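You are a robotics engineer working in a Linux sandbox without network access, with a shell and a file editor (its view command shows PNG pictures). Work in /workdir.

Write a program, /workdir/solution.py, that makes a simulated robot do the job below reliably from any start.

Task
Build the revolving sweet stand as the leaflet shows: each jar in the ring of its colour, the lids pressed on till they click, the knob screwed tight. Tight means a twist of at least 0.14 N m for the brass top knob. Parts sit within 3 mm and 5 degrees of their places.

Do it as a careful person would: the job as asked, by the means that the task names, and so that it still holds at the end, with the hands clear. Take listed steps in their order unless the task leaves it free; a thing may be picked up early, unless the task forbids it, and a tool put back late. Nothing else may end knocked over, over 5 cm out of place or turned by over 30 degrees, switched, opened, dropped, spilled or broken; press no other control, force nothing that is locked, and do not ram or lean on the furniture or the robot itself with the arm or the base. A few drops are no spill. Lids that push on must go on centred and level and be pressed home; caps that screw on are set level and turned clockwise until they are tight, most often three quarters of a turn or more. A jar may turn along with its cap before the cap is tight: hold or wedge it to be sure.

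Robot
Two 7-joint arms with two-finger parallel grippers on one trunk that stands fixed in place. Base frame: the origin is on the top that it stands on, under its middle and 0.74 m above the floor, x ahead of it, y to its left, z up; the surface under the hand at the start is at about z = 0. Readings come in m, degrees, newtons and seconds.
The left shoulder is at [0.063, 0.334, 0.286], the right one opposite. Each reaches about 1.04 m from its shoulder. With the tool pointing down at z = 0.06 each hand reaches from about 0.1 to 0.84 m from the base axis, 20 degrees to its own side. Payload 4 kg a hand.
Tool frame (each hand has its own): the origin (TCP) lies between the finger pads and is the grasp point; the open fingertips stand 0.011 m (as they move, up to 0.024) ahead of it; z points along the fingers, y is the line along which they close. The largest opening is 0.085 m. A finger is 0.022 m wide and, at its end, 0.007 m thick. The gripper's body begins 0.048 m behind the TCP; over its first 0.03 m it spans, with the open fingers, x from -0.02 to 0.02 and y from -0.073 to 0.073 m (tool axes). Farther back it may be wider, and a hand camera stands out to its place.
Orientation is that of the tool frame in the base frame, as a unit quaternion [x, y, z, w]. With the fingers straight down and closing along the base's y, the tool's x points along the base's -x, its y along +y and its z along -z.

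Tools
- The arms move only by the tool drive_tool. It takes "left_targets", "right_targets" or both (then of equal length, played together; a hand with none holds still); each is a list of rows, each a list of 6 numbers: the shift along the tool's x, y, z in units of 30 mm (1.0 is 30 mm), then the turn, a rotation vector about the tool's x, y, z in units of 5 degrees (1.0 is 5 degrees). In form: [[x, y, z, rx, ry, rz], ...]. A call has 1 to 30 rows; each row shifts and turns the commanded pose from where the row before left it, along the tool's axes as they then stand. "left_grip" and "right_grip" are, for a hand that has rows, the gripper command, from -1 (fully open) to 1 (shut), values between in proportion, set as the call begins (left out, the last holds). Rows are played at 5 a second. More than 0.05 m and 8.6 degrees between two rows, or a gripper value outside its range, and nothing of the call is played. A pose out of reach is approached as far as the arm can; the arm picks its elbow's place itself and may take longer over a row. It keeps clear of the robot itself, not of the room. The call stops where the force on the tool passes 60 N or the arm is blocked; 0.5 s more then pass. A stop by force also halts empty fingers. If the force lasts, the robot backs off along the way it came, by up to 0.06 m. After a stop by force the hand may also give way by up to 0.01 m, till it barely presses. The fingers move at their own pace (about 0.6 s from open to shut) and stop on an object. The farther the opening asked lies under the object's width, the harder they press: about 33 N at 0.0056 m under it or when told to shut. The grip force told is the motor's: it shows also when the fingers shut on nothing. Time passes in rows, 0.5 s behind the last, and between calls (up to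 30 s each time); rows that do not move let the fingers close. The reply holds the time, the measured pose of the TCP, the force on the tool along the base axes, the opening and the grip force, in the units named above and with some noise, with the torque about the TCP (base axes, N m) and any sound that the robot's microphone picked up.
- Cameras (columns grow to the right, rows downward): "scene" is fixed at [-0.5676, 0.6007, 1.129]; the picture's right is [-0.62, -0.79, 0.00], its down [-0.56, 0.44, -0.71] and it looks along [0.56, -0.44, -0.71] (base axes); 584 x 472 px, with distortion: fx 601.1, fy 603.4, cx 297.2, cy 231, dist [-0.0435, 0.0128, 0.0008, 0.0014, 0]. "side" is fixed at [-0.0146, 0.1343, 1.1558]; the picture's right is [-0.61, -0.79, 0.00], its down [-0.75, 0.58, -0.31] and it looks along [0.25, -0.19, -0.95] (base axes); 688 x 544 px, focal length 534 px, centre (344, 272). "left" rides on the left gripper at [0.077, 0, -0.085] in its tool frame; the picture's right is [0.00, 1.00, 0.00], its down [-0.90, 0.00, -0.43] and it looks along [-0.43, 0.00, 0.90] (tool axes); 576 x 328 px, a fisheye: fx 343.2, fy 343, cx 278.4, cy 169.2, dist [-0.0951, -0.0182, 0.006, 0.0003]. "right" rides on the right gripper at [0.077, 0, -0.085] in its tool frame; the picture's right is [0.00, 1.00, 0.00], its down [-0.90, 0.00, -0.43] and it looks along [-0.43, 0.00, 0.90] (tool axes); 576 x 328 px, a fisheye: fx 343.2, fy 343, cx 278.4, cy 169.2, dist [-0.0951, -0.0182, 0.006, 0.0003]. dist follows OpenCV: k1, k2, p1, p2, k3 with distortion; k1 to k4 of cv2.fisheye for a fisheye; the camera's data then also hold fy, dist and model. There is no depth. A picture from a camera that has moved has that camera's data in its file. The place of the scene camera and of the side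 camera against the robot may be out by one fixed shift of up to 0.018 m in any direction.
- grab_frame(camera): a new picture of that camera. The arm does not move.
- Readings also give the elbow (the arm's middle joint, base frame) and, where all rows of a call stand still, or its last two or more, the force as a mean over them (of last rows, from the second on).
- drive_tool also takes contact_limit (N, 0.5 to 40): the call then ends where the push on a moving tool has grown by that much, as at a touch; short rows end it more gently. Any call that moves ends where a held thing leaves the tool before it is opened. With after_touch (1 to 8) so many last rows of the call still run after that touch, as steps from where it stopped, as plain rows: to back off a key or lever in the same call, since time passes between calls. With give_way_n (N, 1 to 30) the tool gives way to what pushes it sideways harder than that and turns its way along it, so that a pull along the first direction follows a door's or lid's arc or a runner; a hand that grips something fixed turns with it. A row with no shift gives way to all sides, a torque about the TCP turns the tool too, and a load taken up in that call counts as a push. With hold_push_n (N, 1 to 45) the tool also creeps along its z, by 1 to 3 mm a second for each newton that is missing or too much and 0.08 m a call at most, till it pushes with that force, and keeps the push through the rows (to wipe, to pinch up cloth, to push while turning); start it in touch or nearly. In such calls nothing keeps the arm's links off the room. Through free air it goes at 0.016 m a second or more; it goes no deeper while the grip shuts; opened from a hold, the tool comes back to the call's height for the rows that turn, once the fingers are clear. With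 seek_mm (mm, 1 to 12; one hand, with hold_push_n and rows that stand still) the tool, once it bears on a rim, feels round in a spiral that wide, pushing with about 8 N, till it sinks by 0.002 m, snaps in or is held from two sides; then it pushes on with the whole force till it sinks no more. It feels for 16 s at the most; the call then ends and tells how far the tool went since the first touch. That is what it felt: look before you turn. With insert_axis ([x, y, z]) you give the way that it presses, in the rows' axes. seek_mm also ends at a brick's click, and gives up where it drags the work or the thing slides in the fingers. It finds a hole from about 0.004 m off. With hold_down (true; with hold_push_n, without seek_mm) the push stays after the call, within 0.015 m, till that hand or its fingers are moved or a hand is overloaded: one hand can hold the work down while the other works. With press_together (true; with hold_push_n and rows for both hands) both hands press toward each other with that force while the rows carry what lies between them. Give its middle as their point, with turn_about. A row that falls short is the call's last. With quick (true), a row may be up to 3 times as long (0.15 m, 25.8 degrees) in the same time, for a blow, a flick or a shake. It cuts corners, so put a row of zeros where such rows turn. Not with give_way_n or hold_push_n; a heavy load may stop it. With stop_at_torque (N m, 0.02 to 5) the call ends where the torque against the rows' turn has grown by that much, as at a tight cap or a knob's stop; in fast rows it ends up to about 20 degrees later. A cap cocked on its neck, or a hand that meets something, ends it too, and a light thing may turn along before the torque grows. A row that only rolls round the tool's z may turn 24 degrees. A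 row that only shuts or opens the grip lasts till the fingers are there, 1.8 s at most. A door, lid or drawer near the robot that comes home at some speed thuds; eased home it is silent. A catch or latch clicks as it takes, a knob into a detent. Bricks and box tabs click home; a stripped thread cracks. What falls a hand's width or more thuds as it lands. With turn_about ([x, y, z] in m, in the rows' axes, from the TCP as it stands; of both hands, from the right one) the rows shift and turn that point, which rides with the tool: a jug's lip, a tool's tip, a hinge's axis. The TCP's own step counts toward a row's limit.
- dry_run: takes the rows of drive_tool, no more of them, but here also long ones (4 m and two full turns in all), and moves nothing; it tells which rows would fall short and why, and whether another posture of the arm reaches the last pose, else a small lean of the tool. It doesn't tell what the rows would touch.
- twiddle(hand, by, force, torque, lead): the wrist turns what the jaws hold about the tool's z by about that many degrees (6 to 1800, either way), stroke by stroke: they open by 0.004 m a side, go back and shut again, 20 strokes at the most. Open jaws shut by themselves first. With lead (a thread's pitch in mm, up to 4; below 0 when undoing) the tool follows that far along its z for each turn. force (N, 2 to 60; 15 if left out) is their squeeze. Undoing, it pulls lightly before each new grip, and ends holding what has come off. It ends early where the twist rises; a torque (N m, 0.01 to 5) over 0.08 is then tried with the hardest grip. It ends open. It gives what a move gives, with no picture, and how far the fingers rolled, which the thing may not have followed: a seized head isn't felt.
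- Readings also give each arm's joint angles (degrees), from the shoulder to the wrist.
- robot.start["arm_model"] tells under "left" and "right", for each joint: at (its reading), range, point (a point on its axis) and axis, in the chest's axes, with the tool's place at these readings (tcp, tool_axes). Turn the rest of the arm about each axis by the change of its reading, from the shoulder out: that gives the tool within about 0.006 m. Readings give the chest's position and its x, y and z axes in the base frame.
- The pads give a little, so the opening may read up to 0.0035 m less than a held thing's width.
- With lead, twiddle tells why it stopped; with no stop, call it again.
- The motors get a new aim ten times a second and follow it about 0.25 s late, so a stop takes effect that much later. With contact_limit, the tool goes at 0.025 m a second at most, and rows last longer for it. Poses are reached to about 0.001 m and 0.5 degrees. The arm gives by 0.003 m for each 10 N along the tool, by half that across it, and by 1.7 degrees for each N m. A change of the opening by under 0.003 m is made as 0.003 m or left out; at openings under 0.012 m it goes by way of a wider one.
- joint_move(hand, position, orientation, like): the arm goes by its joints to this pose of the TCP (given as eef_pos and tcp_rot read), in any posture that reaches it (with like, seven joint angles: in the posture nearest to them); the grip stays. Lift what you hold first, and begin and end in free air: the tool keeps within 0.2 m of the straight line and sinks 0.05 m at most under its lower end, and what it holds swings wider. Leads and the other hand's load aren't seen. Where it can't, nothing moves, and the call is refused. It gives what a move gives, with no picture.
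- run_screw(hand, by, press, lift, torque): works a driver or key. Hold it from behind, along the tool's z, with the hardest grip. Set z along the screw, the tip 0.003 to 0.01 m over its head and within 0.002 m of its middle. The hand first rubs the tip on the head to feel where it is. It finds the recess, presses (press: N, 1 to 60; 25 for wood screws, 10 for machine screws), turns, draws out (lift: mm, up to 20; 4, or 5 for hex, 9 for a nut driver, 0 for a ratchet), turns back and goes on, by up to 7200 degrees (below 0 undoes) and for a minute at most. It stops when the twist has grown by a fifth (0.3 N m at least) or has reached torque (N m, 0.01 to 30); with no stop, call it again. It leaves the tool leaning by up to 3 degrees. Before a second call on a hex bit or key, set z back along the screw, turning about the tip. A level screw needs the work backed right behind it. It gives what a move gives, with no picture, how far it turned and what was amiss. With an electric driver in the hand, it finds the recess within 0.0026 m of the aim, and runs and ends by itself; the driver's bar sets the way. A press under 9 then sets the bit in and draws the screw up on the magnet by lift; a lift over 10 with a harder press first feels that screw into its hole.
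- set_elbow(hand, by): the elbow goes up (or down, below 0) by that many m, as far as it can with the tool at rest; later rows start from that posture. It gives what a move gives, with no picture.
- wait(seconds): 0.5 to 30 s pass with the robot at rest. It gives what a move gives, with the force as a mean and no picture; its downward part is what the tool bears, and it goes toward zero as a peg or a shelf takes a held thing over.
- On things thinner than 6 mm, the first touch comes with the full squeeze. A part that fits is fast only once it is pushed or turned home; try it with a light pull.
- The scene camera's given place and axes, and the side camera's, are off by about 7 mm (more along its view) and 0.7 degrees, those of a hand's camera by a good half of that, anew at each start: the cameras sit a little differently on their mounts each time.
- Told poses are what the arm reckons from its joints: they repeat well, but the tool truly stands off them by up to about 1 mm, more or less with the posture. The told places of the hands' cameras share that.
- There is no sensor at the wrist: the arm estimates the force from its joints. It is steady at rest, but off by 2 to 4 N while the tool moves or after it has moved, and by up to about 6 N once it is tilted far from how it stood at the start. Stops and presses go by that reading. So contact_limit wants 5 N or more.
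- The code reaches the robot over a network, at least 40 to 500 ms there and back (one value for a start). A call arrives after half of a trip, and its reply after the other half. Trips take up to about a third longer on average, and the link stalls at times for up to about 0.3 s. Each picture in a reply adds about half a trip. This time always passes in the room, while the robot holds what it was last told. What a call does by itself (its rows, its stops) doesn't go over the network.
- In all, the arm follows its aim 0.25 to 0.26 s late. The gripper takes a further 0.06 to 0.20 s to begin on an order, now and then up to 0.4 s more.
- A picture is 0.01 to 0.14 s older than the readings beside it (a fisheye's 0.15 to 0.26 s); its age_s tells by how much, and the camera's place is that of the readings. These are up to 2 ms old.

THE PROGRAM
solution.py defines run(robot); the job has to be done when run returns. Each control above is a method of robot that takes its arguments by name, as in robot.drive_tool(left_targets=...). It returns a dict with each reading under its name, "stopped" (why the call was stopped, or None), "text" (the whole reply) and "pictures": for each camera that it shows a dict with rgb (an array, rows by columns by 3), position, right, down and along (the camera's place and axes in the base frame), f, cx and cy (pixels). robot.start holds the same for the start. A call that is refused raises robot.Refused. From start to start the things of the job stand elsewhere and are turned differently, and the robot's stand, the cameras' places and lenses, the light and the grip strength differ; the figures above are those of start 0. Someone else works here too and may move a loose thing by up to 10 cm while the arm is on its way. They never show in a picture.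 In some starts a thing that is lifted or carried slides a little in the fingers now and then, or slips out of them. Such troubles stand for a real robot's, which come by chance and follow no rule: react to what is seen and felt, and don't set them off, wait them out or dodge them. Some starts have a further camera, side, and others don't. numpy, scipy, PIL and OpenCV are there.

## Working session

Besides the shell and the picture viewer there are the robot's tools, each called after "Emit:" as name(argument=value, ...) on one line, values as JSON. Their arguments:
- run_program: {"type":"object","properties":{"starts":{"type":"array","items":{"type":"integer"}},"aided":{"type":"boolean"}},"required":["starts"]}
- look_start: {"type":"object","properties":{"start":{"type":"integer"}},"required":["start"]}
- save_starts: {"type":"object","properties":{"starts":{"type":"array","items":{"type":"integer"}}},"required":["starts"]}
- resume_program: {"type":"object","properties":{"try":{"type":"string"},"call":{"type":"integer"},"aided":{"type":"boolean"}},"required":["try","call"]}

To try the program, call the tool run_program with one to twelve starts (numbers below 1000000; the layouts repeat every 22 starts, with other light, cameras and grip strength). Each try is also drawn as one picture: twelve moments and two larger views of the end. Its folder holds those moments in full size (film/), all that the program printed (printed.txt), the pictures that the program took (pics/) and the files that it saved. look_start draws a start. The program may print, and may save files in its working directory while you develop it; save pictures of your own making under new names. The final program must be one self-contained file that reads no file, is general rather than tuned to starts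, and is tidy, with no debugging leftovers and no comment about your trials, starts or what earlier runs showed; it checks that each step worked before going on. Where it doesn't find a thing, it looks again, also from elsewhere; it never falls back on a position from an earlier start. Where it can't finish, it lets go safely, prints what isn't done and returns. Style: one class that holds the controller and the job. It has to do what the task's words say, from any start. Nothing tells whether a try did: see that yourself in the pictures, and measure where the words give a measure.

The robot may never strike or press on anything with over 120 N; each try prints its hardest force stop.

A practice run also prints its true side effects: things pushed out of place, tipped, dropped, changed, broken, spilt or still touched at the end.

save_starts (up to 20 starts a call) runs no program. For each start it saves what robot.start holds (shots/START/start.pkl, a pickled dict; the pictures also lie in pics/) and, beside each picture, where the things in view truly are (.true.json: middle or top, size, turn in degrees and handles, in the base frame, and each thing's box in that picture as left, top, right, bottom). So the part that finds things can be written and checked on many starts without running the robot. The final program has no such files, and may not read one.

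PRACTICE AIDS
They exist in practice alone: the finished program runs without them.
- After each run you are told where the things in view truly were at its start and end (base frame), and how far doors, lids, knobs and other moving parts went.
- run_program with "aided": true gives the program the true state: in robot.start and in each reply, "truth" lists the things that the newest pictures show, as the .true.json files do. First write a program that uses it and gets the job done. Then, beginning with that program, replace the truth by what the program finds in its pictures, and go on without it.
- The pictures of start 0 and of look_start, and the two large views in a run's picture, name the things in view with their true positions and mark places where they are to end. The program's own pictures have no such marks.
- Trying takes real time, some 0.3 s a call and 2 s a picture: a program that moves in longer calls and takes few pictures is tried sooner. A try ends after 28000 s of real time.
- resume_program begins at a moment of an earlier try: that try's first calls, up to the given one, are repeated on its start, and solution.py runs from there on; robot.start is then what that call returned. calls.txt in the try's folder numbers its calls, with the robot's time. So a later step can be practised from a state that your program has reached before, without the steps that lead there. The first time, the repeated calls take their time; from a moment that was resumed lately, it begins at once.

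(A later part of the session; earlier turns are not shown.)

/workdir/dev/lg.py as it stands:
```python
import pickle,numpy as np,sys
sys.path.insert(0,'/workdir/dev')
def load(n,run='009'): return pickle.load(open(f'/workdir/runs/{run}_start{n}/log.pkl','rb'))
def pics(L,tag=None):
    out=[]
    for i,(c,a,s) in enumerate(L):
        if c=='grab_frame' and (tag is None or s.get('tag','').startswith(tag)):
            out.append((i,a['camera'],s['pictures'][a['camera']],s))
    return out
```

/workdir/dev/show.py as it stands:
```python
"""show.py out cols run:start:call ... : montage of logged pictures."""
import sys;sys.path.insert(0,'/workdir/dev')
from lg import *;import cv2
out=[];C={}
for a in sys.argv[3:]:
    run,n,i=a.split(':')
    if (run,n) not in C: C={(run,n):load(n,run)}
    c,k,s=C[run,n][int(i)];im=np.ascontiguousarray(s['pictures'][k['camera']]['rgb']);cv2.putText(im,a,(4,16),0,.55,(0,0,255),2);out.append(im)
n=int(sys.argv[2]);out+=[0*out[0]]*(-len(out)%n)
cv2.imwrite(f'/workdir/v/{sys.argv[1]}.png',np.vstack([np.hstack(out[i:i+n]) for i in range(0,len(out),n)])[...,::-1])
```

View /workdir/v/a.png

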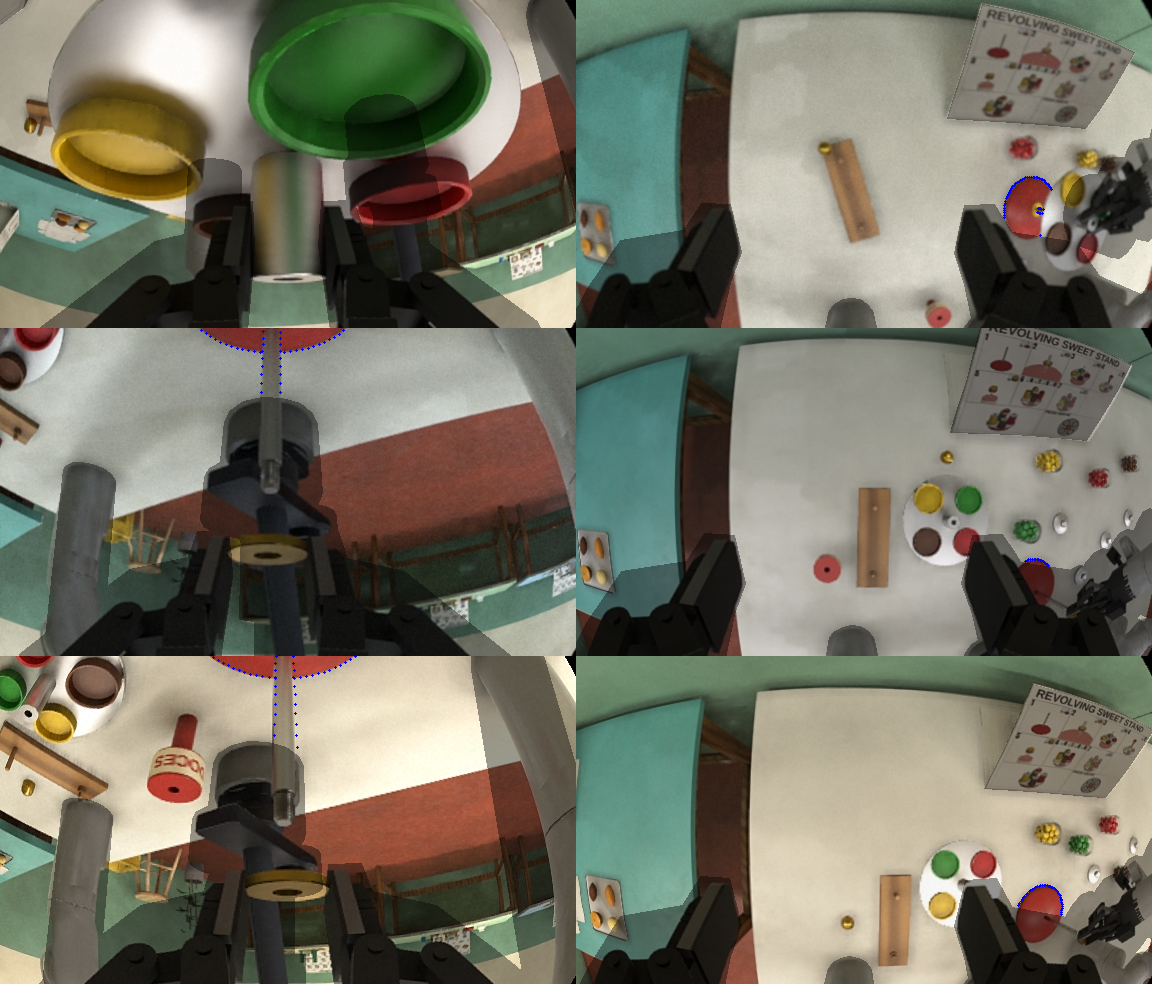

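```bash
cd /workdir; python3 dev/show.py a 2 012:0:174 012:0:178 012:0:181 012:0:185 012:0:192 012:0:166; python3 - <<'EOF'
import sys;sys.path.insert(0,'/workdir/dev')
from lg import *
L=load(0,'012');print([t for t in L[178][2]['truth'] if 'red' in t['name']])
for i in range(168,174): print(i,L[i][0],L[i][2]['clock'],[t['centre'] for t in L[i][2]['truth'] if 'red' in t['name']])
EOF
```

```text
[{'name': 'red sweet jar', 'centre': [0.358, -0.587, 0.027], 'size': [0.053, 0.053, 0.082], 'yaw': -145.0, 'tilt': 90, 'foot_top_z': [-0.01, 0.063]}]
168 drive_tool 563.8 [[0.318, -0.527, 0.041]]
169 drive_tool 565.6 [[0.318, -0.527, 0.041]]
170 drive_tool 567.7 [[0.358, -0.587, 0.027]]
171 drive_tool 569.0 [[0.358, -0.587, 0.027]]
172 drive_tool 570.4 [[0.358, -0.587, 0.027]]
173 joint_move 572.7 [[0.358, -0.587, 0.027]]
```

View /workdir/v/a.png

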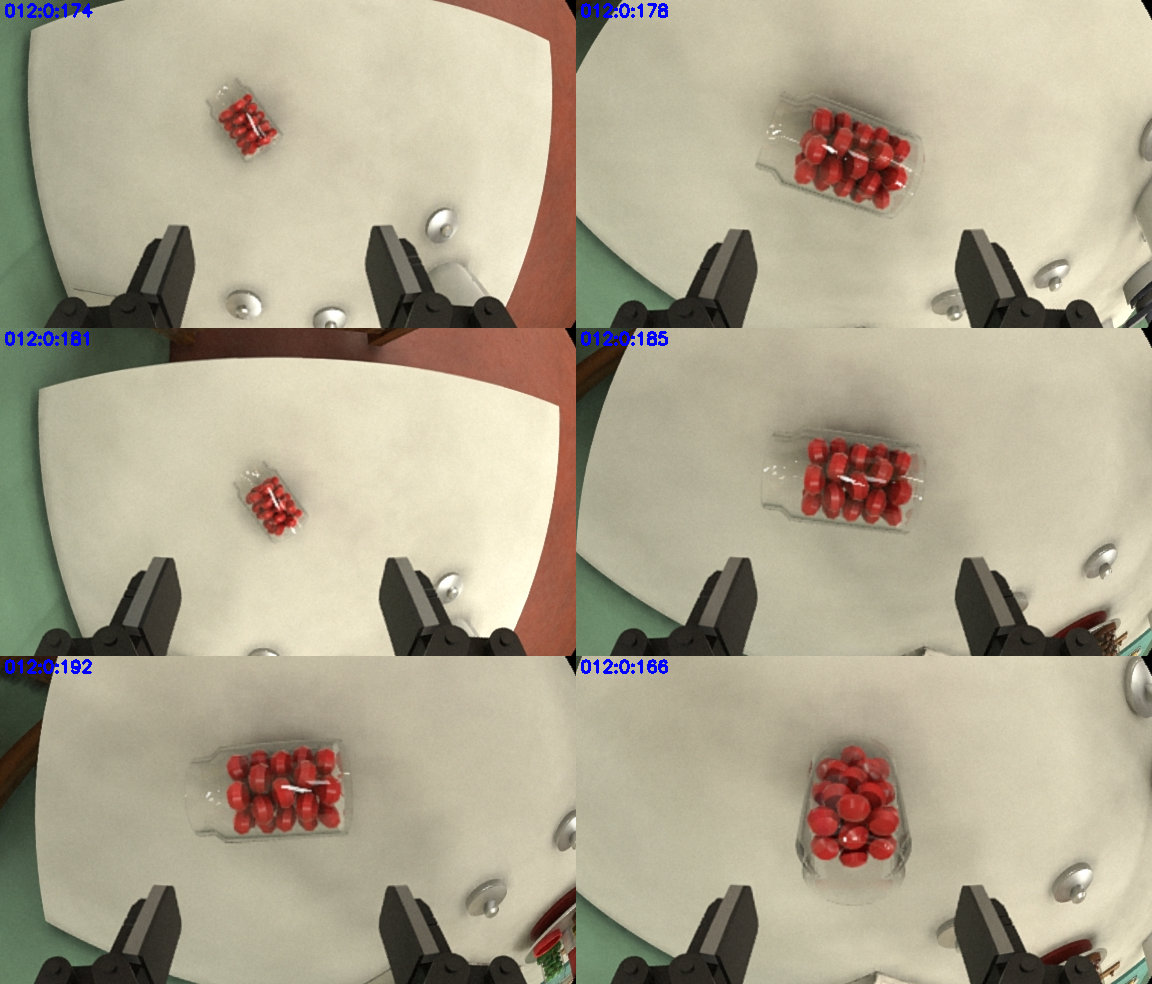

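```bash
cd /workdir; wc -l src/*.py dev/*.py dev/*.sh; cat src/a_head.py src/b_kin.py
```

```text
    75 src/a_head.py
   220 src/b_kin.py
   202 src/c_plan.py
   382 src/d_see.py
   304 src/m_class.py
   290 src/n_job.py
     4 src/z_run.py
    99 dev/aid1.py
    56 dev/base0.py
    10 dev/calls.py
    27 dev/cam0.py
    16 dev/cl.py
    33 dev/col.py
    13 dev/dbg_tr.py
    93 dev/devbase.py
    10 dev/digest.py
    19 dev/events.py
   133 dev/fake.py
    31 dev/fit0.py
   165 dev/go_full.py
    22 dev/go_jm.py
    14 dev/go_survey.py
    27 dev/heat.py
    24 dev/hv.py
    24 dev/jar.py
     8 dev/jar2.py
    13 dev/kin0.py
    22 dev/leaf.py
     9 dev/lg.py
    13 dev/m.py
    17 dev/mont.py
    47 dev/offplan.py
    20 dev/pads.py
    25 dev/pads2.py
    28 dev/plan.py
    31 dev/pv.py
    41 dev/replay.py
    25 dev/replay_sv.py
    31 dev/ring.py
    10 dev/show.py
    17 dev/summ.py
    37 dev/sv.py
    15 dev/sv2.py
    10 dev/svstat.py
    13 dev/t.py
     8 dev/t2.py
    45 dev/t3.py
    15 dev/t4.py
    13 dev/t5.py
    11 dev/t6.py
    62 dev/tail.py
    29 dev/truemount.py
     7 dev/truth.py
    29 dev/yw.py
    30 dev/yw2.py
     3 dev/build.sh
     3 dev/fk.sh
     4 dev/mk.sh
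     3 dev/pp.sh
  2987 total
"""Builds the revolving sweet stand in the leaflet's order: washer, turntable, sign, knob, jars, lids.

Lengths are in metres and angles in radians, in the base frame unless a comment says otherwise.
"""
import itertools
from types import SimpleNamespace as Record

import cv2
import numpy as np
from scipy import ndimage
from scipy.optimize import least_squares
from scipy.sparse.csgraph import dijkstra
from scipy.spatial import Delaunay
from scipy.spatial.transform import Rotation, Slerp

HANDS = ("left", "right")
COLOURS = ("red", "green", "yellow", "brown")  # the rings, anticlockwise from above
UP = np.array([0.0, 0.0, 1.0])
DEG = np.pi / 180

SPINDLE_TOP, RING_CIRCLE = 0.182, 0.064
BOARD_TOP, PEG_SEAT = 0.010, 0.018  # the washer comes on the short peg of a wooden board
SHORT_PEG, TALL_PEG = -0.076, 0.064  # along the board, from its middle
KNOB_PITCH, KNOB_TORQUE = 1.25, 0.26  # mm and N m

# body: upright cylinders (radius, from, to) over a part's underside. width: where it is gripped, at the height hold,
# with the pads reaching depth below that. seat: the underside's height when it is put on the stand, give or take slack.
# lifts: the heights to carry it at. tilts: leans of the tool in degrees; the washer and the turntable need one at which
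# the spindle passes beside the hand.
TILTS = (0, 15, -15, 30, -30, 45, -45, -58)
PARTS = {
    "foot": Record(body=[(0.075, 0, 0.012), (0.05, 0, 0.024), (0.025, 0, 0.030), (0.005, 0, SPINDLE_TOP)]),
    "washer": Record(body=[(0.016, 0, 0.004)], width=0.031, hold=0.002, depth=0.0075,
                     seat=0.030, slack=0.016, lifts=(0.205,), tilts=(40, -52)),
    "turntable": Record(body=[(0.098, 0, 0.016), (0.014, 0, 0.050)], width=0.028, hold=0.038, depth=0.018,
                        seat=0.034, slack=0.016, lifts=(0.21,), tilts=(40, -52)),
    "sign": Record(body=[(0.011, 0, 0.056), (0.027, 0.056, 0.085)], width=0.053, hold=0.072, depth=0.016,
                   seat=0.084, slack=0.016, lifts=(0.21,), tilts=TILTS),
    "knob": Record(body=[(0.014, 0, 0.022)], width=0.028, hold=0.010, depth=0.007,
                   seat=0.1775, slack=0.003, lifts=(0.205,), tilts=(0,)),
    "jar": Record(body=[(0.027, 0, 0.068), (0.023, 0, 0.082)], width=0.053, hold=0.055, depth=0.018,
                  seat=0.039, slack=0.005, lifts=(0.14, 0.215), tilts=TILTS),
    "lid": Record(body=[(0.026, 0, 0.011), (0.009, 0, 0.028)], width=0.017, hold=0.022, depth=0.007,
                  seat=0.114, slack=0.003, lifts=(0.165, 0.215), tilts=(0, 15, -15)),
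}
SMALL = ("washer", "sign", "knob", "jar", "lid")  # what may stand on the board

# How things look: round bodies, each as its corners (radius, height), its distance and its angle from the middle.
RING_PROFILE = ((0.0308, 0.0045), (0.0308, 0.0158), (0.0277, 0.0152))
PROFILES = {
    "foot": [(((0.075, 0.0003), (0.075, 0.0075)), 0, 0), (((0.005, 0.03), (0.005, 0.17)), 0, 0)],
    "washer": [(((0.0156, 0.0002), (0.0156, 0.0037), (0.0053, 0.004)), 0, 0)],
    "turntable": [(((0.098, 0), (0.098, 0.0045)), 0, 0), (((0.014, 0.005), (0.014, 0.05), (0.0055, 0.05)), 0, 0)]
    + [(RING_PROFILE, RING_CIRCLE, quarter * np.pi / 2) for quarter in range(4)],
    "sign": [(((0.0105, 0), (0.0105, 0.05), (0.0264, 0.057), (0.0264, 0.0835), (0.0052, 0.085)), 0, 0)],
    "knob": [(((0.014, 0.001), (0.014, 0.011), (0.0129, 0.015), (0.0112, 0.018), (0.007, 0.0212)), 0, 0)],
    "jar": [(((0.0243, 0.0015), (0.0265, 0.025), (0.0265, 0.0655), (0.0222, 0.0815)), 0, 0)],
    "lid": [(((0.026, 0), (0.026, 0.0098)), 0, 0), (((0.0088, 0.021), (0.0088, 0.0246), (0.006, 0.0278)), 0, 0)],
    "board": [(((0.0045, BOARD_TOP), (0.0045, 0.045)), TALL_PEG, 0)],
    "leaflet": [],
}
AROUND = ((1, 1), (1, -1), (-1, -1), (-1, 1), (1, 1))
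CORNERS = {"board": [(0.105 * i, 0.033 * j, BOARD_TOP) for i, j in AROUND],
           "leaflet": [(0.021 - 0.076 * i, 0.21 * j, 0.132 + 0.132 * i) for i, j in AROUND]}

# The trunk as upright cylinders (x, y, radius, from, to): its base, bracket, pole and head.
TRUNK = ([(0, 0, 0.053, 0, 0.09)] + [(x, 0, 0.04, 0.09, 0.135) for x in (-0.075, -0.02, 0.04)]
         + [(-0.266 * (z - 0.07), 0, 0.034, z, z + 0.1) for z in np.arange(0.12, 0.7, 0.1)]
         + [(-0.15, 0, 0.11, 0.75, 0.92)])
PARKED = np.array([0, -10, 0, 65, 0, 100, 0]) * DEG
SURVEY = np.array([[10, 0, 0, 70, 0, 105, 90], [10, 15, 0, 55, 0, 80, 0], [25, 0, 0, 65, 0, 105, 0],
                   [10, 0, 0, 70, 0, 105, -90]]) * DEG
TABLE = (-0.12, 1.05, -0.72, 0.72)  # bounds of the search: x from, x to, y from, y to
FULL_OPENING = 0.085


# ---------------------------------------------------------------- arms and clearances

def unit(vectors):
    return vectors / np.maximum(np.linalg.norm(vectors, axis=-1, keepdims=True), 1e-12)


def wrap(angle):
    return (angle + np.pi) % (2 * np.pi) - np.pi


def altered(record, **changes):
    return Record(**{**vars(record), **changes})


def level(angle):
    """Level unit vectors that point at these angles."""
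    return np.stack([np.cos(angle), np.sin(angle), np.zeros(np.shape(angle))], -1)


def tool_axes(heading, tilt):
    """Axes of a tool that points down, swung by tilt toward heading. With tilt > 0 the camera is underneath."""
    heading, tilt = np.broadcast_arrays(heading, tilt)
    ahead, cos, sin = level(heading), np.cos(tilt)[..., None], np.sin(tilt)[..., None]
    return np.stack([-cos * ahead - sin * UP, np.cross(UP, ahead), sin * ahead - cos * UP], -1)


def make_arm(model, chest):
    arm = Record(at=np.array(model["at"]) * DEG, range=np.array(model["range"]) * DEG,
                 point=np.array(model["point"]) + chest, axis=unit(np.array(model["axis"])),
                 tcp=np.array(model["tcp"]) + chest, tool=Rotation.from_matrix(np.array(model["tool_axes"]).T))
    arm.cross = [np.cross(np.eye(3), axis) for axis in arm.axis]
    points, axes, tcp, _ = forward(arm, np.zeros(7))
    arm.shoulder = np.append(points[0, :2], points[1, 2])
    arm.lengths = np.diff([points[1, 2], points[3, 2], points[5, 2], tcp[2]])
    arm.signs = np.sign(axes.sum(1))
    return arm


def forward(arm, joints):
    """Points and axes of the joints, the TCP and the tool's axes at these joint angles."""
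    turn, shift, points, axes = np.zeros(joints.shape[:-1] + (3, 3)) + np.eye(3), 0, [], []
    for i, cross in enumerate(arm.cross):
        points.append(turn @ arm.point[i] + shift)
        axes.append(turn @ arm.axis[i])
        angle = (joints[..., i] - arm.at[i])[..., None, None]
        turn = turn @ (np.eye(3) + np.sin(angle) * cross + (1 - np.cos(angle)) * (cross @ cross))
        shift = points[-1] - turn @ arm.point[i]
    return np.stack(points, -2), np.stack(axes, -2), turn @ arm.tcp + shift, turn @ arm.tool.as_matrix()


def postures(arm, tcp, axes, swivel, flip):
    """Joint angles for tool poses, with the elbow swung out by swivel and the wrist bent by flip (+1 or -1)."""
    def zyz(m, side):
        return [np.arctan2(side * m[..., 1, 2], side * m[..., 0, 2]), side * np.arccos(np.clip(m[..., 2, 2], -1, 1)),
                np.arctan2(side * m[..., 2, 1], -side * m[..., 2, 0])]

    upper, fore, hand = arm.lengths
    wrist = tcp - hand * axes[..., 2] - arm.shoulder
    span = np.clip(np.linalg.norm(wrist, axis=-1), upper - fore + 1e-3, upper + fore - 1e-4)
    along = unit(wrist)
    above = unit(UP - along[..., 2:] * along)
    out = np.cos(swivel)[..., None] * above + np.sin(swivel)[..., None] * np.cross(along, above)
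    lift = np.arccos((upper ** 2 + span ** 2 - fore ** 2) / (2 * upper * span))[..., None]
    first = np.cos(lift) * along + np.sin(lift) * out
    second = unit(span[..., None] * along - upper * first)
    hinge = unit(np.cross(first, second))
    frames = [np.stack([np.cross(hinge, link), hinge, link], -1) for link in (first, second)]
    side = np.where((first * along)[..., :2].sum(-1) < 0, -1, 1)
    angles = (zyz(frames[0], side) + [np.arccos((first * second).sum(-1))]
              + zyz(np.swapaxes(frames[1], -1, -2) @ (axes * [-1, -1, 1]), flip))
    return np.stack(angles, -1) * arm.signs


def follow(arm, joints, tcps, axes):
    """Joint angles along tool paths (path, step, ...), moved by least joint motion as the robot does it.

    Also gives each path's worst miss of a pose.
    """
    route, miss = [], 0
    for step in range(tcps.shape[1]):
        for _ in range(3):
            points, spins, tcp, tool = forward(arm, joints)
            error = np.concatenate([tcps[:, step] - tcp, np.cross(tool, axes[:, step], axis=1).sum(2) / 2], 1)
            rates = np.concatenate([np.cross(spins, tcp[:, None] - points), spins], 2)
            gram = np.swapaxes(rates, 1, 2) @ rates + 2e-4 * np.eye(6)
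            joints = joints + np.clip(rates @ np.linalg.solve(gram, error[..., None]), -0.4, 0.4)[..., 0]
        route.append(joints)
        miss = np.maximum(miss, np.linalg.norm(error[:, :3], axis=1))
    return np.stack(route, 1), miss


def joint_room(arm, joints):
    """Least angle to a joint's end. The elbow's folded end counts less, since reach near the base depends on it."""
    room = np.minimum(joints - arm.range[:, 0], (arm.range[:, 1] - joints) * [1, 1, 1, 2, 1, 1, 1])
    return room.min(-1)


def fingertip(opening):
    """How far the fingertips stand ahead of the TCP."""
    return np.sqrt(0.0575 ** 2 - (opening / 2 - 0.0057) ** 2) - 0.033


def grip_point(part, tilt):
    """The point of the tool, in its own axes, that holds the part when the tool leans by tilt."""
    sin = np.abs(np.sin(tilt))
    aside = np.clip(0.011 - part.depth / (2 * sin + 1e-9), 0, 0.011)
    back = (part.depth - (0.011 - aside) * sin) / np.cos(tilt)
    return np.stack([np.sign(tilt) * aside, 0 * aside, fingertip(part.width) - back], -1)


def hand_balls(opening):
    """Balls (x, y, z, radius) that cover a hand, in the tool's axes. The first eight are the pads."""
    half, tip, shut = opening / 2, fingertip(opening), FULL_OPENING - opening
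    root, knuckle = np.array([half + 0.014, tip - 0.05]), np.array([0.058 - 0.1 * shut, 0.28 * shut - 0.087])
    sides = list(itertools.product((-1, 1), (-1, 1)))
    balls = [(0.005 * i, j * (half + 0.006), tip - back, 0.007) for back in (0.006, 0.024) for i, j in sides]
    balls += [(0.007 * i, j * y, z, 0.014) for y, z in (root, (root + knuckle) / 2, knuckle) for i, j in sides]
    balls += [(0, y, z, 0.02) for y, z in ((-0.012, -0.069), (0.012, -0.069), (-0.025, -0.092), (0.025, -0.092))]
    balls += [(0, 0, -z, 0.041) for z in (0.13, 0.165, 0.205, 0.245)] + [(0, 0, -z, 0.052) for z in (0.28, 0.31)]
    balls += [(-0.045, y, z, 0.014) for y in (-0.008, 0.008) for z in (-0.094, -0.113)]
    balls += [(0.081, 0, -0.101, 0.021)] + [(0.06, y, -0.156, 0.021) for y in (-0.03, 0, 0.03)]
    return np.array(balls)


def carried_balls(part):
    """Balls that cover a part, about its grip point."""
    balls = []
    for radius, low, high in part.body:
        if radius > 0.04:
            balls += [(*(level(a) * (radius - 0.012) + UP * (low + high) / 2), 0.016) for a in np.arange(16) * np.pi / 8]
        else:
            rise = min(radius * 0.6, (high - low) / 2)
            balls += [(0, 0, z, radius * 1.1) for z in (low + rise, high - rise)]
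    return np.array(balls) - [0, 0, part.hold, 0]


def placed(balls, tcp, axes):
    return tcp[..., None, :] + balls[:, :3] @ np.swapaxes(axes, -1, -2)


def link_balls(points):
    """Centres of balls along the upper arm and the forearm."""
    shares = np.array([0.25, 0.5, 0.75, 1.0])[:, None]
    shoulder, elbow, wrist = (points[..., i, None, :] for i in (1, 3, 5))
    return np.concatenate([shoulder + shares * (elbow - shoulder), elbow + 0.8 * shares * (wrist - elbow)], -2)


def gaps(centres, radii, room, far=0.13):
    """Free distance from each ball to the cylinders and the flat-faced solids of a room, up to far."""
    x, y, z = np.ascontiguousarray(np.moveaxis(centres, -1, 0), np.float32)
    gap = np.full(x.shape, far, np.float32)
    least, most = (f([x, y, z], axis=tuple(range(1, x.ndim + 1)), initial=i) for f, i in ((np.min, 9), (np.max, -9)))
    cx, cy, radius, low, high = room.cylinders.T
    apart = np.maximum(np.column_stack([cx - radius, cy - radius, low]) - most,
                       least - np.column_stack([cx + radius, cy + radius, high]))
    for cx, cy, radius, low, high in room.cylinders[apart.max(1) < far].tolist():
        aside, over = np.sqrt((x - cx) ** 2 + (y - cy) ** 2) - radius, np.maximum(low - z, z - high)
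        outside = np.sqrt(np.maximum(aside, 0) ** 2 + np.maximum(over, 0) ** 2)
        gap = np.minimum(gap, outside + np.minimum(np.maximum(aside, over), 0))
    for faces in room.solids:
        gap = np.minimum(gap, np.max([a * x + b * y + c * z + d for a, b, c, d in faces.tolist()], axis=0))
    return gap - radii


def hand_gap(balls, tcp, axes, room):
    """Least free distance round a hand. The pads may come down to the table, the rest may not."""
    centres = placed(balls, tcp, axes)
    return np.minimum(gaps(centres, balls[:, 3], room).min(-1), (centres[..., 2] - balls[:, 3])[..., 8:].min(-1))


def arm_gap(arm, joints, room):
    """Least free distance round an arm's links, and between its hand and its own upper arm."""
    points, _, tcp, axes = forward(arm, joints)
    links, hand = link_balls(points), hand_balls(FULL_OPENING)[8:]
    own = np.linalg.norm(placed(hand, tcp, axes)[..., None, :] - links[..., None, :3, :], axis=-1).min(-1) - hand[:, 3]
    links = links[..., 1:, :]
    return np.minimum(np.minimum(gaps(links, 0.05, room), links[..., 2] - 0.05).min(-1), own.min(-1) - 0.055)


def faces_of(thing):
    """The faces (normal, offset) of the board, or of the wedge that the leaflet and its prop fill."""
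    front, side = level(thing.yaw), level(thing.yaw + np.pi / 2)
    if thing.kind == "board":
        normals = np.array([front, side, -front, -side, UP])
        points = normals * np.array([0.105, 0.033, 0.105, 0.033, BOARD_TOP])[:, None]
    else:
        normals = np.array([0.866 * front + 0.5 * UP, side, -0.988 * front + 0.15 * UP, -side, UP])
        points = np.array([0.1 * front, 0.212 * side, -0.105 * front, -0.212 * side, 0.268 * UP])
    return np.column_stack([normals, -(normals * (thing.at + points)).sum(1)])


def radius_of(thing):
    return max(radius for radius, _, _ in PARTS[thing.kind].body)


def cylinders_of(thing):
    """A thing as upright cylinders (x, y, radius, from, to); of the board, its pegs."""
    if thing.kind == "board":
        return [(*(thing.at + aside * level(thing.yaw))[:2], 0.006, 0, top)
                for aside, top in ((TALL_PEG, 0.046), (SHORT_PEG, PEG_SEAT))]
    body = PARTS[thing.kind].body if thing.kind in PARTS else []
    return [(*thing.at[:2], radius, thing.at[2] + low, thing.at[2] + high) for radius, low, high in body]


def swing(shoulder, start, end, steps):
    """Points from start to end that curve round the shoulder where the straight way would pass close to it."""
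    shares = np.linspace(0, 1, steps + 1)[1:, None]
    points = start[..., None, :] + shares * (end - start)[..., None, :]
    ends = [np.linalg.norm((p - shoulder)[..., :2], axis=-1) for p in (start, end)]
    flat = (points - shoulder) * [1, 1, 0]
    short = np.minimum(np.minimum(*ends), 0.33)[..., None] - np.linalg.norm(flat, axis=-1)
    return points + unit(flat) * np.maximum(short, 0)[..., None]


def arm_cylinders(arm, joints, with_hand=True):
    """An arm and its base as upright cylinders."""
    points, _, tcp, axes = forward(arm, joints)
    centres = np.vstack([link_balls(points), tcp - np.outer([0.03, 0.1, 0.17, 0.24, 0.31] * with_hand, axes[:, 2])])
    return [(x, y, 0.065, z - 0.06, z + 0.06) for x, y, z in centres] + [(*points[0, :2], 0.05, 0, 0.34)]
```

```bash
cd /workdir; cat src/c_plan.py
```

```text
# ---------------------------------------------------------------- planning a pick and a carry

def worry(value, least, ample):
    """Cost of a margin: nothing when it is ample, rising as it shrinks, endless under the least."""
    return np.where(value < least, np.inf, 3 * np.maximum(1 - value / ample, 0) ** 2)


def posture_cost(arm, joints):
    """Cost of standing near a joint's end, with a straight wrist or with a stretched elbow."""
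    return (worry(joint_room(arm, joints), 4 * DEG, 28 * DEG) + 0.3 * worry(np.abs(joints[..., 5]), 0, 25 * DEG)
            + 0.5 * worry(joints[..., 3], 14 * DEG, 40 * DEG))


def best_postures(arm, tcp, axes, room, keep=1):
    """The best few postures for each tool pose, and their costs."""
    swivel, flip = (v.ravel() for v in np.meshgrid(np.array([0, 15, -15, 32, -32, 55, -55]) * DEG, (1, -1)))
    joints = postures(arm, tcp[:, None], axes[:, None], swivel, flip)
    span = np.linalg.norm(tcp - arm.lengths[2] * axes[..., 2] - arm.shoulder, axis=-1)
    cost = posture_cost(arm, joints) + 0.6 * np.abs(swivel) + np.where(span > arm.lengths[:2].sum(), np.inf, 0)[:, None]
    fine = np.isfinite(cost)
    cost[fine] += worry(arm_gap(arm, joints[fine], room), 0.008, 0.04)
    order = np.argsort(cost, axis=1)[:, :keep]
    return np.take_along_axis(joints, order[..., None], 1), np.take_along_axis(cost, order, 1)


def line(start, end, steps):
    return start[..., None, :] + np.linspace(0, 1, steps + 1)[1:, None] * (end - start)[..., None, :]


def at_height(points, height):
    return points + UP * np.asarray(height - points[..., 2])[..., None]


def approach(tcp, axes):
    """Where a hand waits over a grasp, and where it takes its close look."""
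    look = tcp - 0.05 * axes[..., 2] + 0.012 * UP
    return at_height(look, np.maximum(look[..., 2], 0.23)), look


def grasp_offset(part, heading, tilt):
    """From a part's underside to the TCP of the hand that holds it."""
    return part.hold * UP - (tool_axes(heading, tilt) @ grip_point(part, tilt)[..., None])[..., 0]


def jaw_opening(part, picking):
    return min(part.width + (0.022 if picking else 0.012), FULL_OPENING)


def grasp_gap(part, tcp, axes, room, picking):
    """Least free distance round an open hand on its way to or from a part."""
    path = tcp[..., None, :] + np.array([0.004, 0.025, 0.05, 0.075, 0.1, 0.13])[:, None] * UP
    if picking:
        above, look = approach(tcp, axes)
        path = np.concatenate([path, line(tcp, look, 3), line(look, above, 4)], -2)
    return hand_gap(hand_balls(jaw_opening(part, picking)), path, axes[..., None, :, :], room).min(-1)


def ends(arm, part, spots, tilts, room, picking):
    """All ways to have the hand at a part that stands at one of the spots, with their costs."""
    spot, tilt, heading = (v.ravel() for v in np.meshgrid(np.arange(len(spots)), np.array(tilts) * DEG,
                                                          np.arange(24) * 15 * DEG))
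    tcp, axes, keep = spots[spot] + grasp_offset(part, heading, tilt), tool_axes(heading, tilt), 1 + picking
    cost = worry(grasp_gap(part, tcp, axes, room, picking), 0.003, 0.022) + 0.5 * np.abs(tilt)
    index = np.flatnonzero(np.isfinite(cost))
    joints, strain = best_postures(arm, tcp[index], axes[index], room, keep)
    index, cost = np.repeat(index, keep), (cost[index, None] + strain).ravel()
    fine = np.isfinite(cost)
    index = index[fine]
    return Record(spot=spot[index], tilt=tilt[index], heading=heading[index], tcp=tcp[index], cost=cost[fine],
                  joints=joints.reshape(-1, 7)[fine])


def carry_path(arm, start, end, height, heading, turn, tilt):
    """TCPs and axes of carries: up to the height, round by turn, and down. Step 4 is the top, step 20 the hover."""
    top, hover = at_height(start, np.maximum(height, start[..., 2])), at_height(end, height)
    tcps = np.concatenate([line(start, top, 5), swing(arm.shoulder, top, hover, 16), line(hover, end, 4)], -2)
    shares = np.concatenate([np.zeros(5), np.linspace(0, 1, 17)[1:], np.ones(4)])
    return tcps, tool_axes(heading[..., None] + turn[..., None] * shares, tilt[..., None])


def route_cost(arm, joints, tcps, axes):
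    """Cost of the arm's postures along tool paths that begin at these joint angles, and the postures."""
    route, miss = follow(arm, joints, tcps, axes)
    jump = np.abs(np.diff(route, axis=1)).max((1, 2))
    cost = (worry(joint_room(arm, route).min(1), 4 * DEG, 25 * DEG) + worry(50 * DEG - jump, 0, 30 * DEG)
            + posture_cost(arm, route[:, -1]))
    return np.where(miss > 0.002, np.inf, cost), route


def plan_carries(arm, part, starts, finishes, lifts, room, most=12):
    """Carries from one of the starts to one of the finishes at the same tilt."""
    first, last = np.nonzero(np.abs(starts.tilt[:, None] - finishes.tilt) < 1e-3)
    pair, lift, round_about = (v.ravel() for v in np.meshgrid(np.arange(len(first)), lifts, (False, True)))
    first, last = first[pair], last[pair]
    bearings = [np.arctan2(*(p - arm.shoulder)[:, 1::-1].T) for p in (starts.tcp[first], finishes.tcp[last])]
    sweep = wrap(bearings[1] - bearings[0])
    twist = wrap(finishes.heading[last] - starts.heading[first] - sweep)
    twist -= round_about * np.sign(twist) * 2 * np.pi
    cost = starts.cost[first] + finishes.cost[last] + 0.2 * np.abs(twist) + 4 * (lift - min(lifts))
    chance = np.random.default_rng(0).exponential(size=len(cost))
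    index = np.argsort(np.log(chance) + 2.5 * cost)[:25 * most]  # the cheap ones, with some variety
    if not len(index):
        return []
    first, last, turn = first[index], last[index], (twist + sweep)[index]
    start, end, tilt, heading = starts.tcp[first], finishes.tcp[last], starts.tilt[first], starts.heading[first]
    height = np.maximum(lift[index] + grasp_offset(part, heading, tilt)[:, 2], end[:, 2] + 0.01)
    tcps, axes = carry_path(arm, start, end, height, heading, turn, tilt)
    strain, route = route_cost(arm, starts.joints[first], tcps, axes)
    cost, plans, load = cost[index] + strain, [], carried_balls(part)
    for i in np.argsort(cost):
        if not np.isfinite(cost[i]) or len(plans) >= most:
            break
        centres = (tcps[i] + axes[i] @ grip_point(part, tilt[i]))[4:21, None] + load[:, :3]
        gap = min(hand_gap(hand_balls(part.width), tcps[i, 2:22], axes[i, 2:22], room).min(),
                  gaps(centres, load[:, 3], room).min() + 0.008, arm_gap(arm, route[i], room).min() - 0.004)
        if gap > 0.004:
            plans.append(Record(cost=cost[i] + worry(gap, 0, 0.02), source=starts.spot[first[i]], start=start[i],
                                joints=starts.joints[first[i]], tilt=tilt[i], heading=heading[i], turn=turn[i],
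                                tcps=tcps[i], axes=axes[i], spot=finishes.spot[last[i]], finishes=finishes, lifts=lifts))
    return plans


def steady(arm, joints, tcps):
    """The postures along a path on which the tool keeps the axes that it has at these joint angles."""
    axes = np.broadcast_to(forward(arm, joints)[3], (1, len(tcps), 3, 3))
    return follow(arm, joints[None], tcps[None], axes)[0][0]


def posture_gap(arm, joints, room):
    """Least free distance round a whole arm with an open, empty hand."""
    _, _, tcp, axes = forward(arm, joints)
    return np.minimum(np.minimum(hand_gap(hand_balls(FULL_OPENING), tcp, axes, room), tcp[..., 2] - 0.06),
                      arm_gap(arm, joints, room) + 0.015)


def stations(arm, joints):
    """Postures over a posture: drawn in toward the parked one, or with the tool lifted straight up."""
    tcp = forward(arm, joints)[2]
    drawn_in = joints + np.array([0, 0.3, 0.6, 1])[:, None] * (PARKED - joints) * [0, 1, 1, 1, 1, 1, 0]
    return np.vstack([drawn_in, steady(arm, joints, line(tcp, tcp + 0.24 * UP, 6))[1::2]])


def waypoints(arm, start, goal, room, random):
    """Two postures, and free ones round and between them at which a joint move can end: with the tool pointing down."""
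    stops = np.vstack([stations(arm, start), stations(arm, goal)])
    first, second = random.choice(stops, (2, 800))
    spread = random.normal(size=(800, 7)) * random.uniform(0, 30 * DEG, (800, 1))
    stops = np.vstack([stops, first + random.uniform(0, 0.5, (800, 1)) * (second - first) + spread])
    sound = ((forward(arm, stops)[3][:, 2, 2] < -0.25) & (joint_room(arm, stops) > 6 * DEG)
             & (np.abs(stops[:, 5]) > 15 * DEG) & (posture_gap(arm, stops, room) > 0.03))
    return np.vstack([start, goal, stops[sound][:120]])


def leg_risk(arm, leg, ends, room):
    """Extra cost of a joint move that comes close to something; it may, near the two ends of the whole way.

    The cost is endless where the tool would stray or sink so far that joint_move would not go straight.
    """
    route = np.linspace(*leg, 2 + int(np.abs(leg[1] - leg[0]).max() / (4 * DEG)))
    tcps = forward(arm, route)[2]
    strays = np.linalg.norm(np.cross(tcps - tcps[0], unit(tcps[-1] - tcps[0])), axis=1).max()
    if strays > 0.18 or tcps[:, 2].min() < tcps[[0, -1], 2].min() - 0.04:
        return np.inf
    gap = posture_gap(arm, np.vstack([ends, route]), room)
    wanted = np.minimum((gap[:2] - 0.003 + 0.06 * np.abs(route[:, None] - ends).max(2)).min(1), 0.045)
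    return 1000 * max((wanted - gap[2:]).max(), 0) if (gap[2:] > np.minimum(wanted, 0.01)).all() else np.inf


def plan_transit(arm, start, goal, room, random):
    """The stops after start of a safe and quick way by joint moves to a posture; none if there is no way."""
    stops = waypoints(arm, start, goal, room, random)
    costs = 1.5 + np.abs(stops[:, None] - stops).max(2) / (20 * DEG)
    checked, best = np.zeros(costs.shape, bool), (np.inf, [])
    for _ in range(400):
        totals, before = dijkstra(costs, indices=0, return_predecessors=True)
        if not np.isfinite(totals[1]):
            break
        way = [1]
        while way[0]:
            way.insert(0, before[way[0]])
        legs = [(i, j) for i, j in zip(way, way[1:]) if not checked[i, j]]
        for i, j in legs:
            costs[i, j] = costs[j, i] = costs[i, j] + leg_risk(arm, stops[[i, j]], stops[:2], room)
            checked[i, j] = checked[j, i] = True
        best = min(best, (costs[way[:-1], way[1:]].sum(), way[1:]))
        if not legs:
            break
    return stops[best[1]]


def viewpoints(arm, mount, point, distance, room):
    """Postures in which a hand's camera has a clear view down on a point, with their costs and the camera's places."""
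    tilt, heading = (v.ravel() for v in np.meshgrid(np.array([-50, -30, -10, 10, 25]) * DEG, np.arange(12) * 30 * DEG))
    axes = tool_axes(heading, tilt)
    eyes = point - distance * axes @ mount[1][:, 2]
    joints, cost = (v[:, 0] for v in best_postures(arm, eyes - axes @ mount[0], axes, room))
    posts = room.cylinders[room.cylinders[:, 4] > 0.25]
    blocked = [hidden(eye, point + 0.05 * level(np.arange(4) * np.pi / 2), posts).mean() for eye in eyes]
    cost = cost + worry(posture_gap(arm, joints, room), 0.025, 0.06) + 2 * np.abs(tilt + 0.2) + 8 * np.array(blocked)
    return [view for view in zip(cost, joints, eyes) if np.isfinite(view[0])]
```

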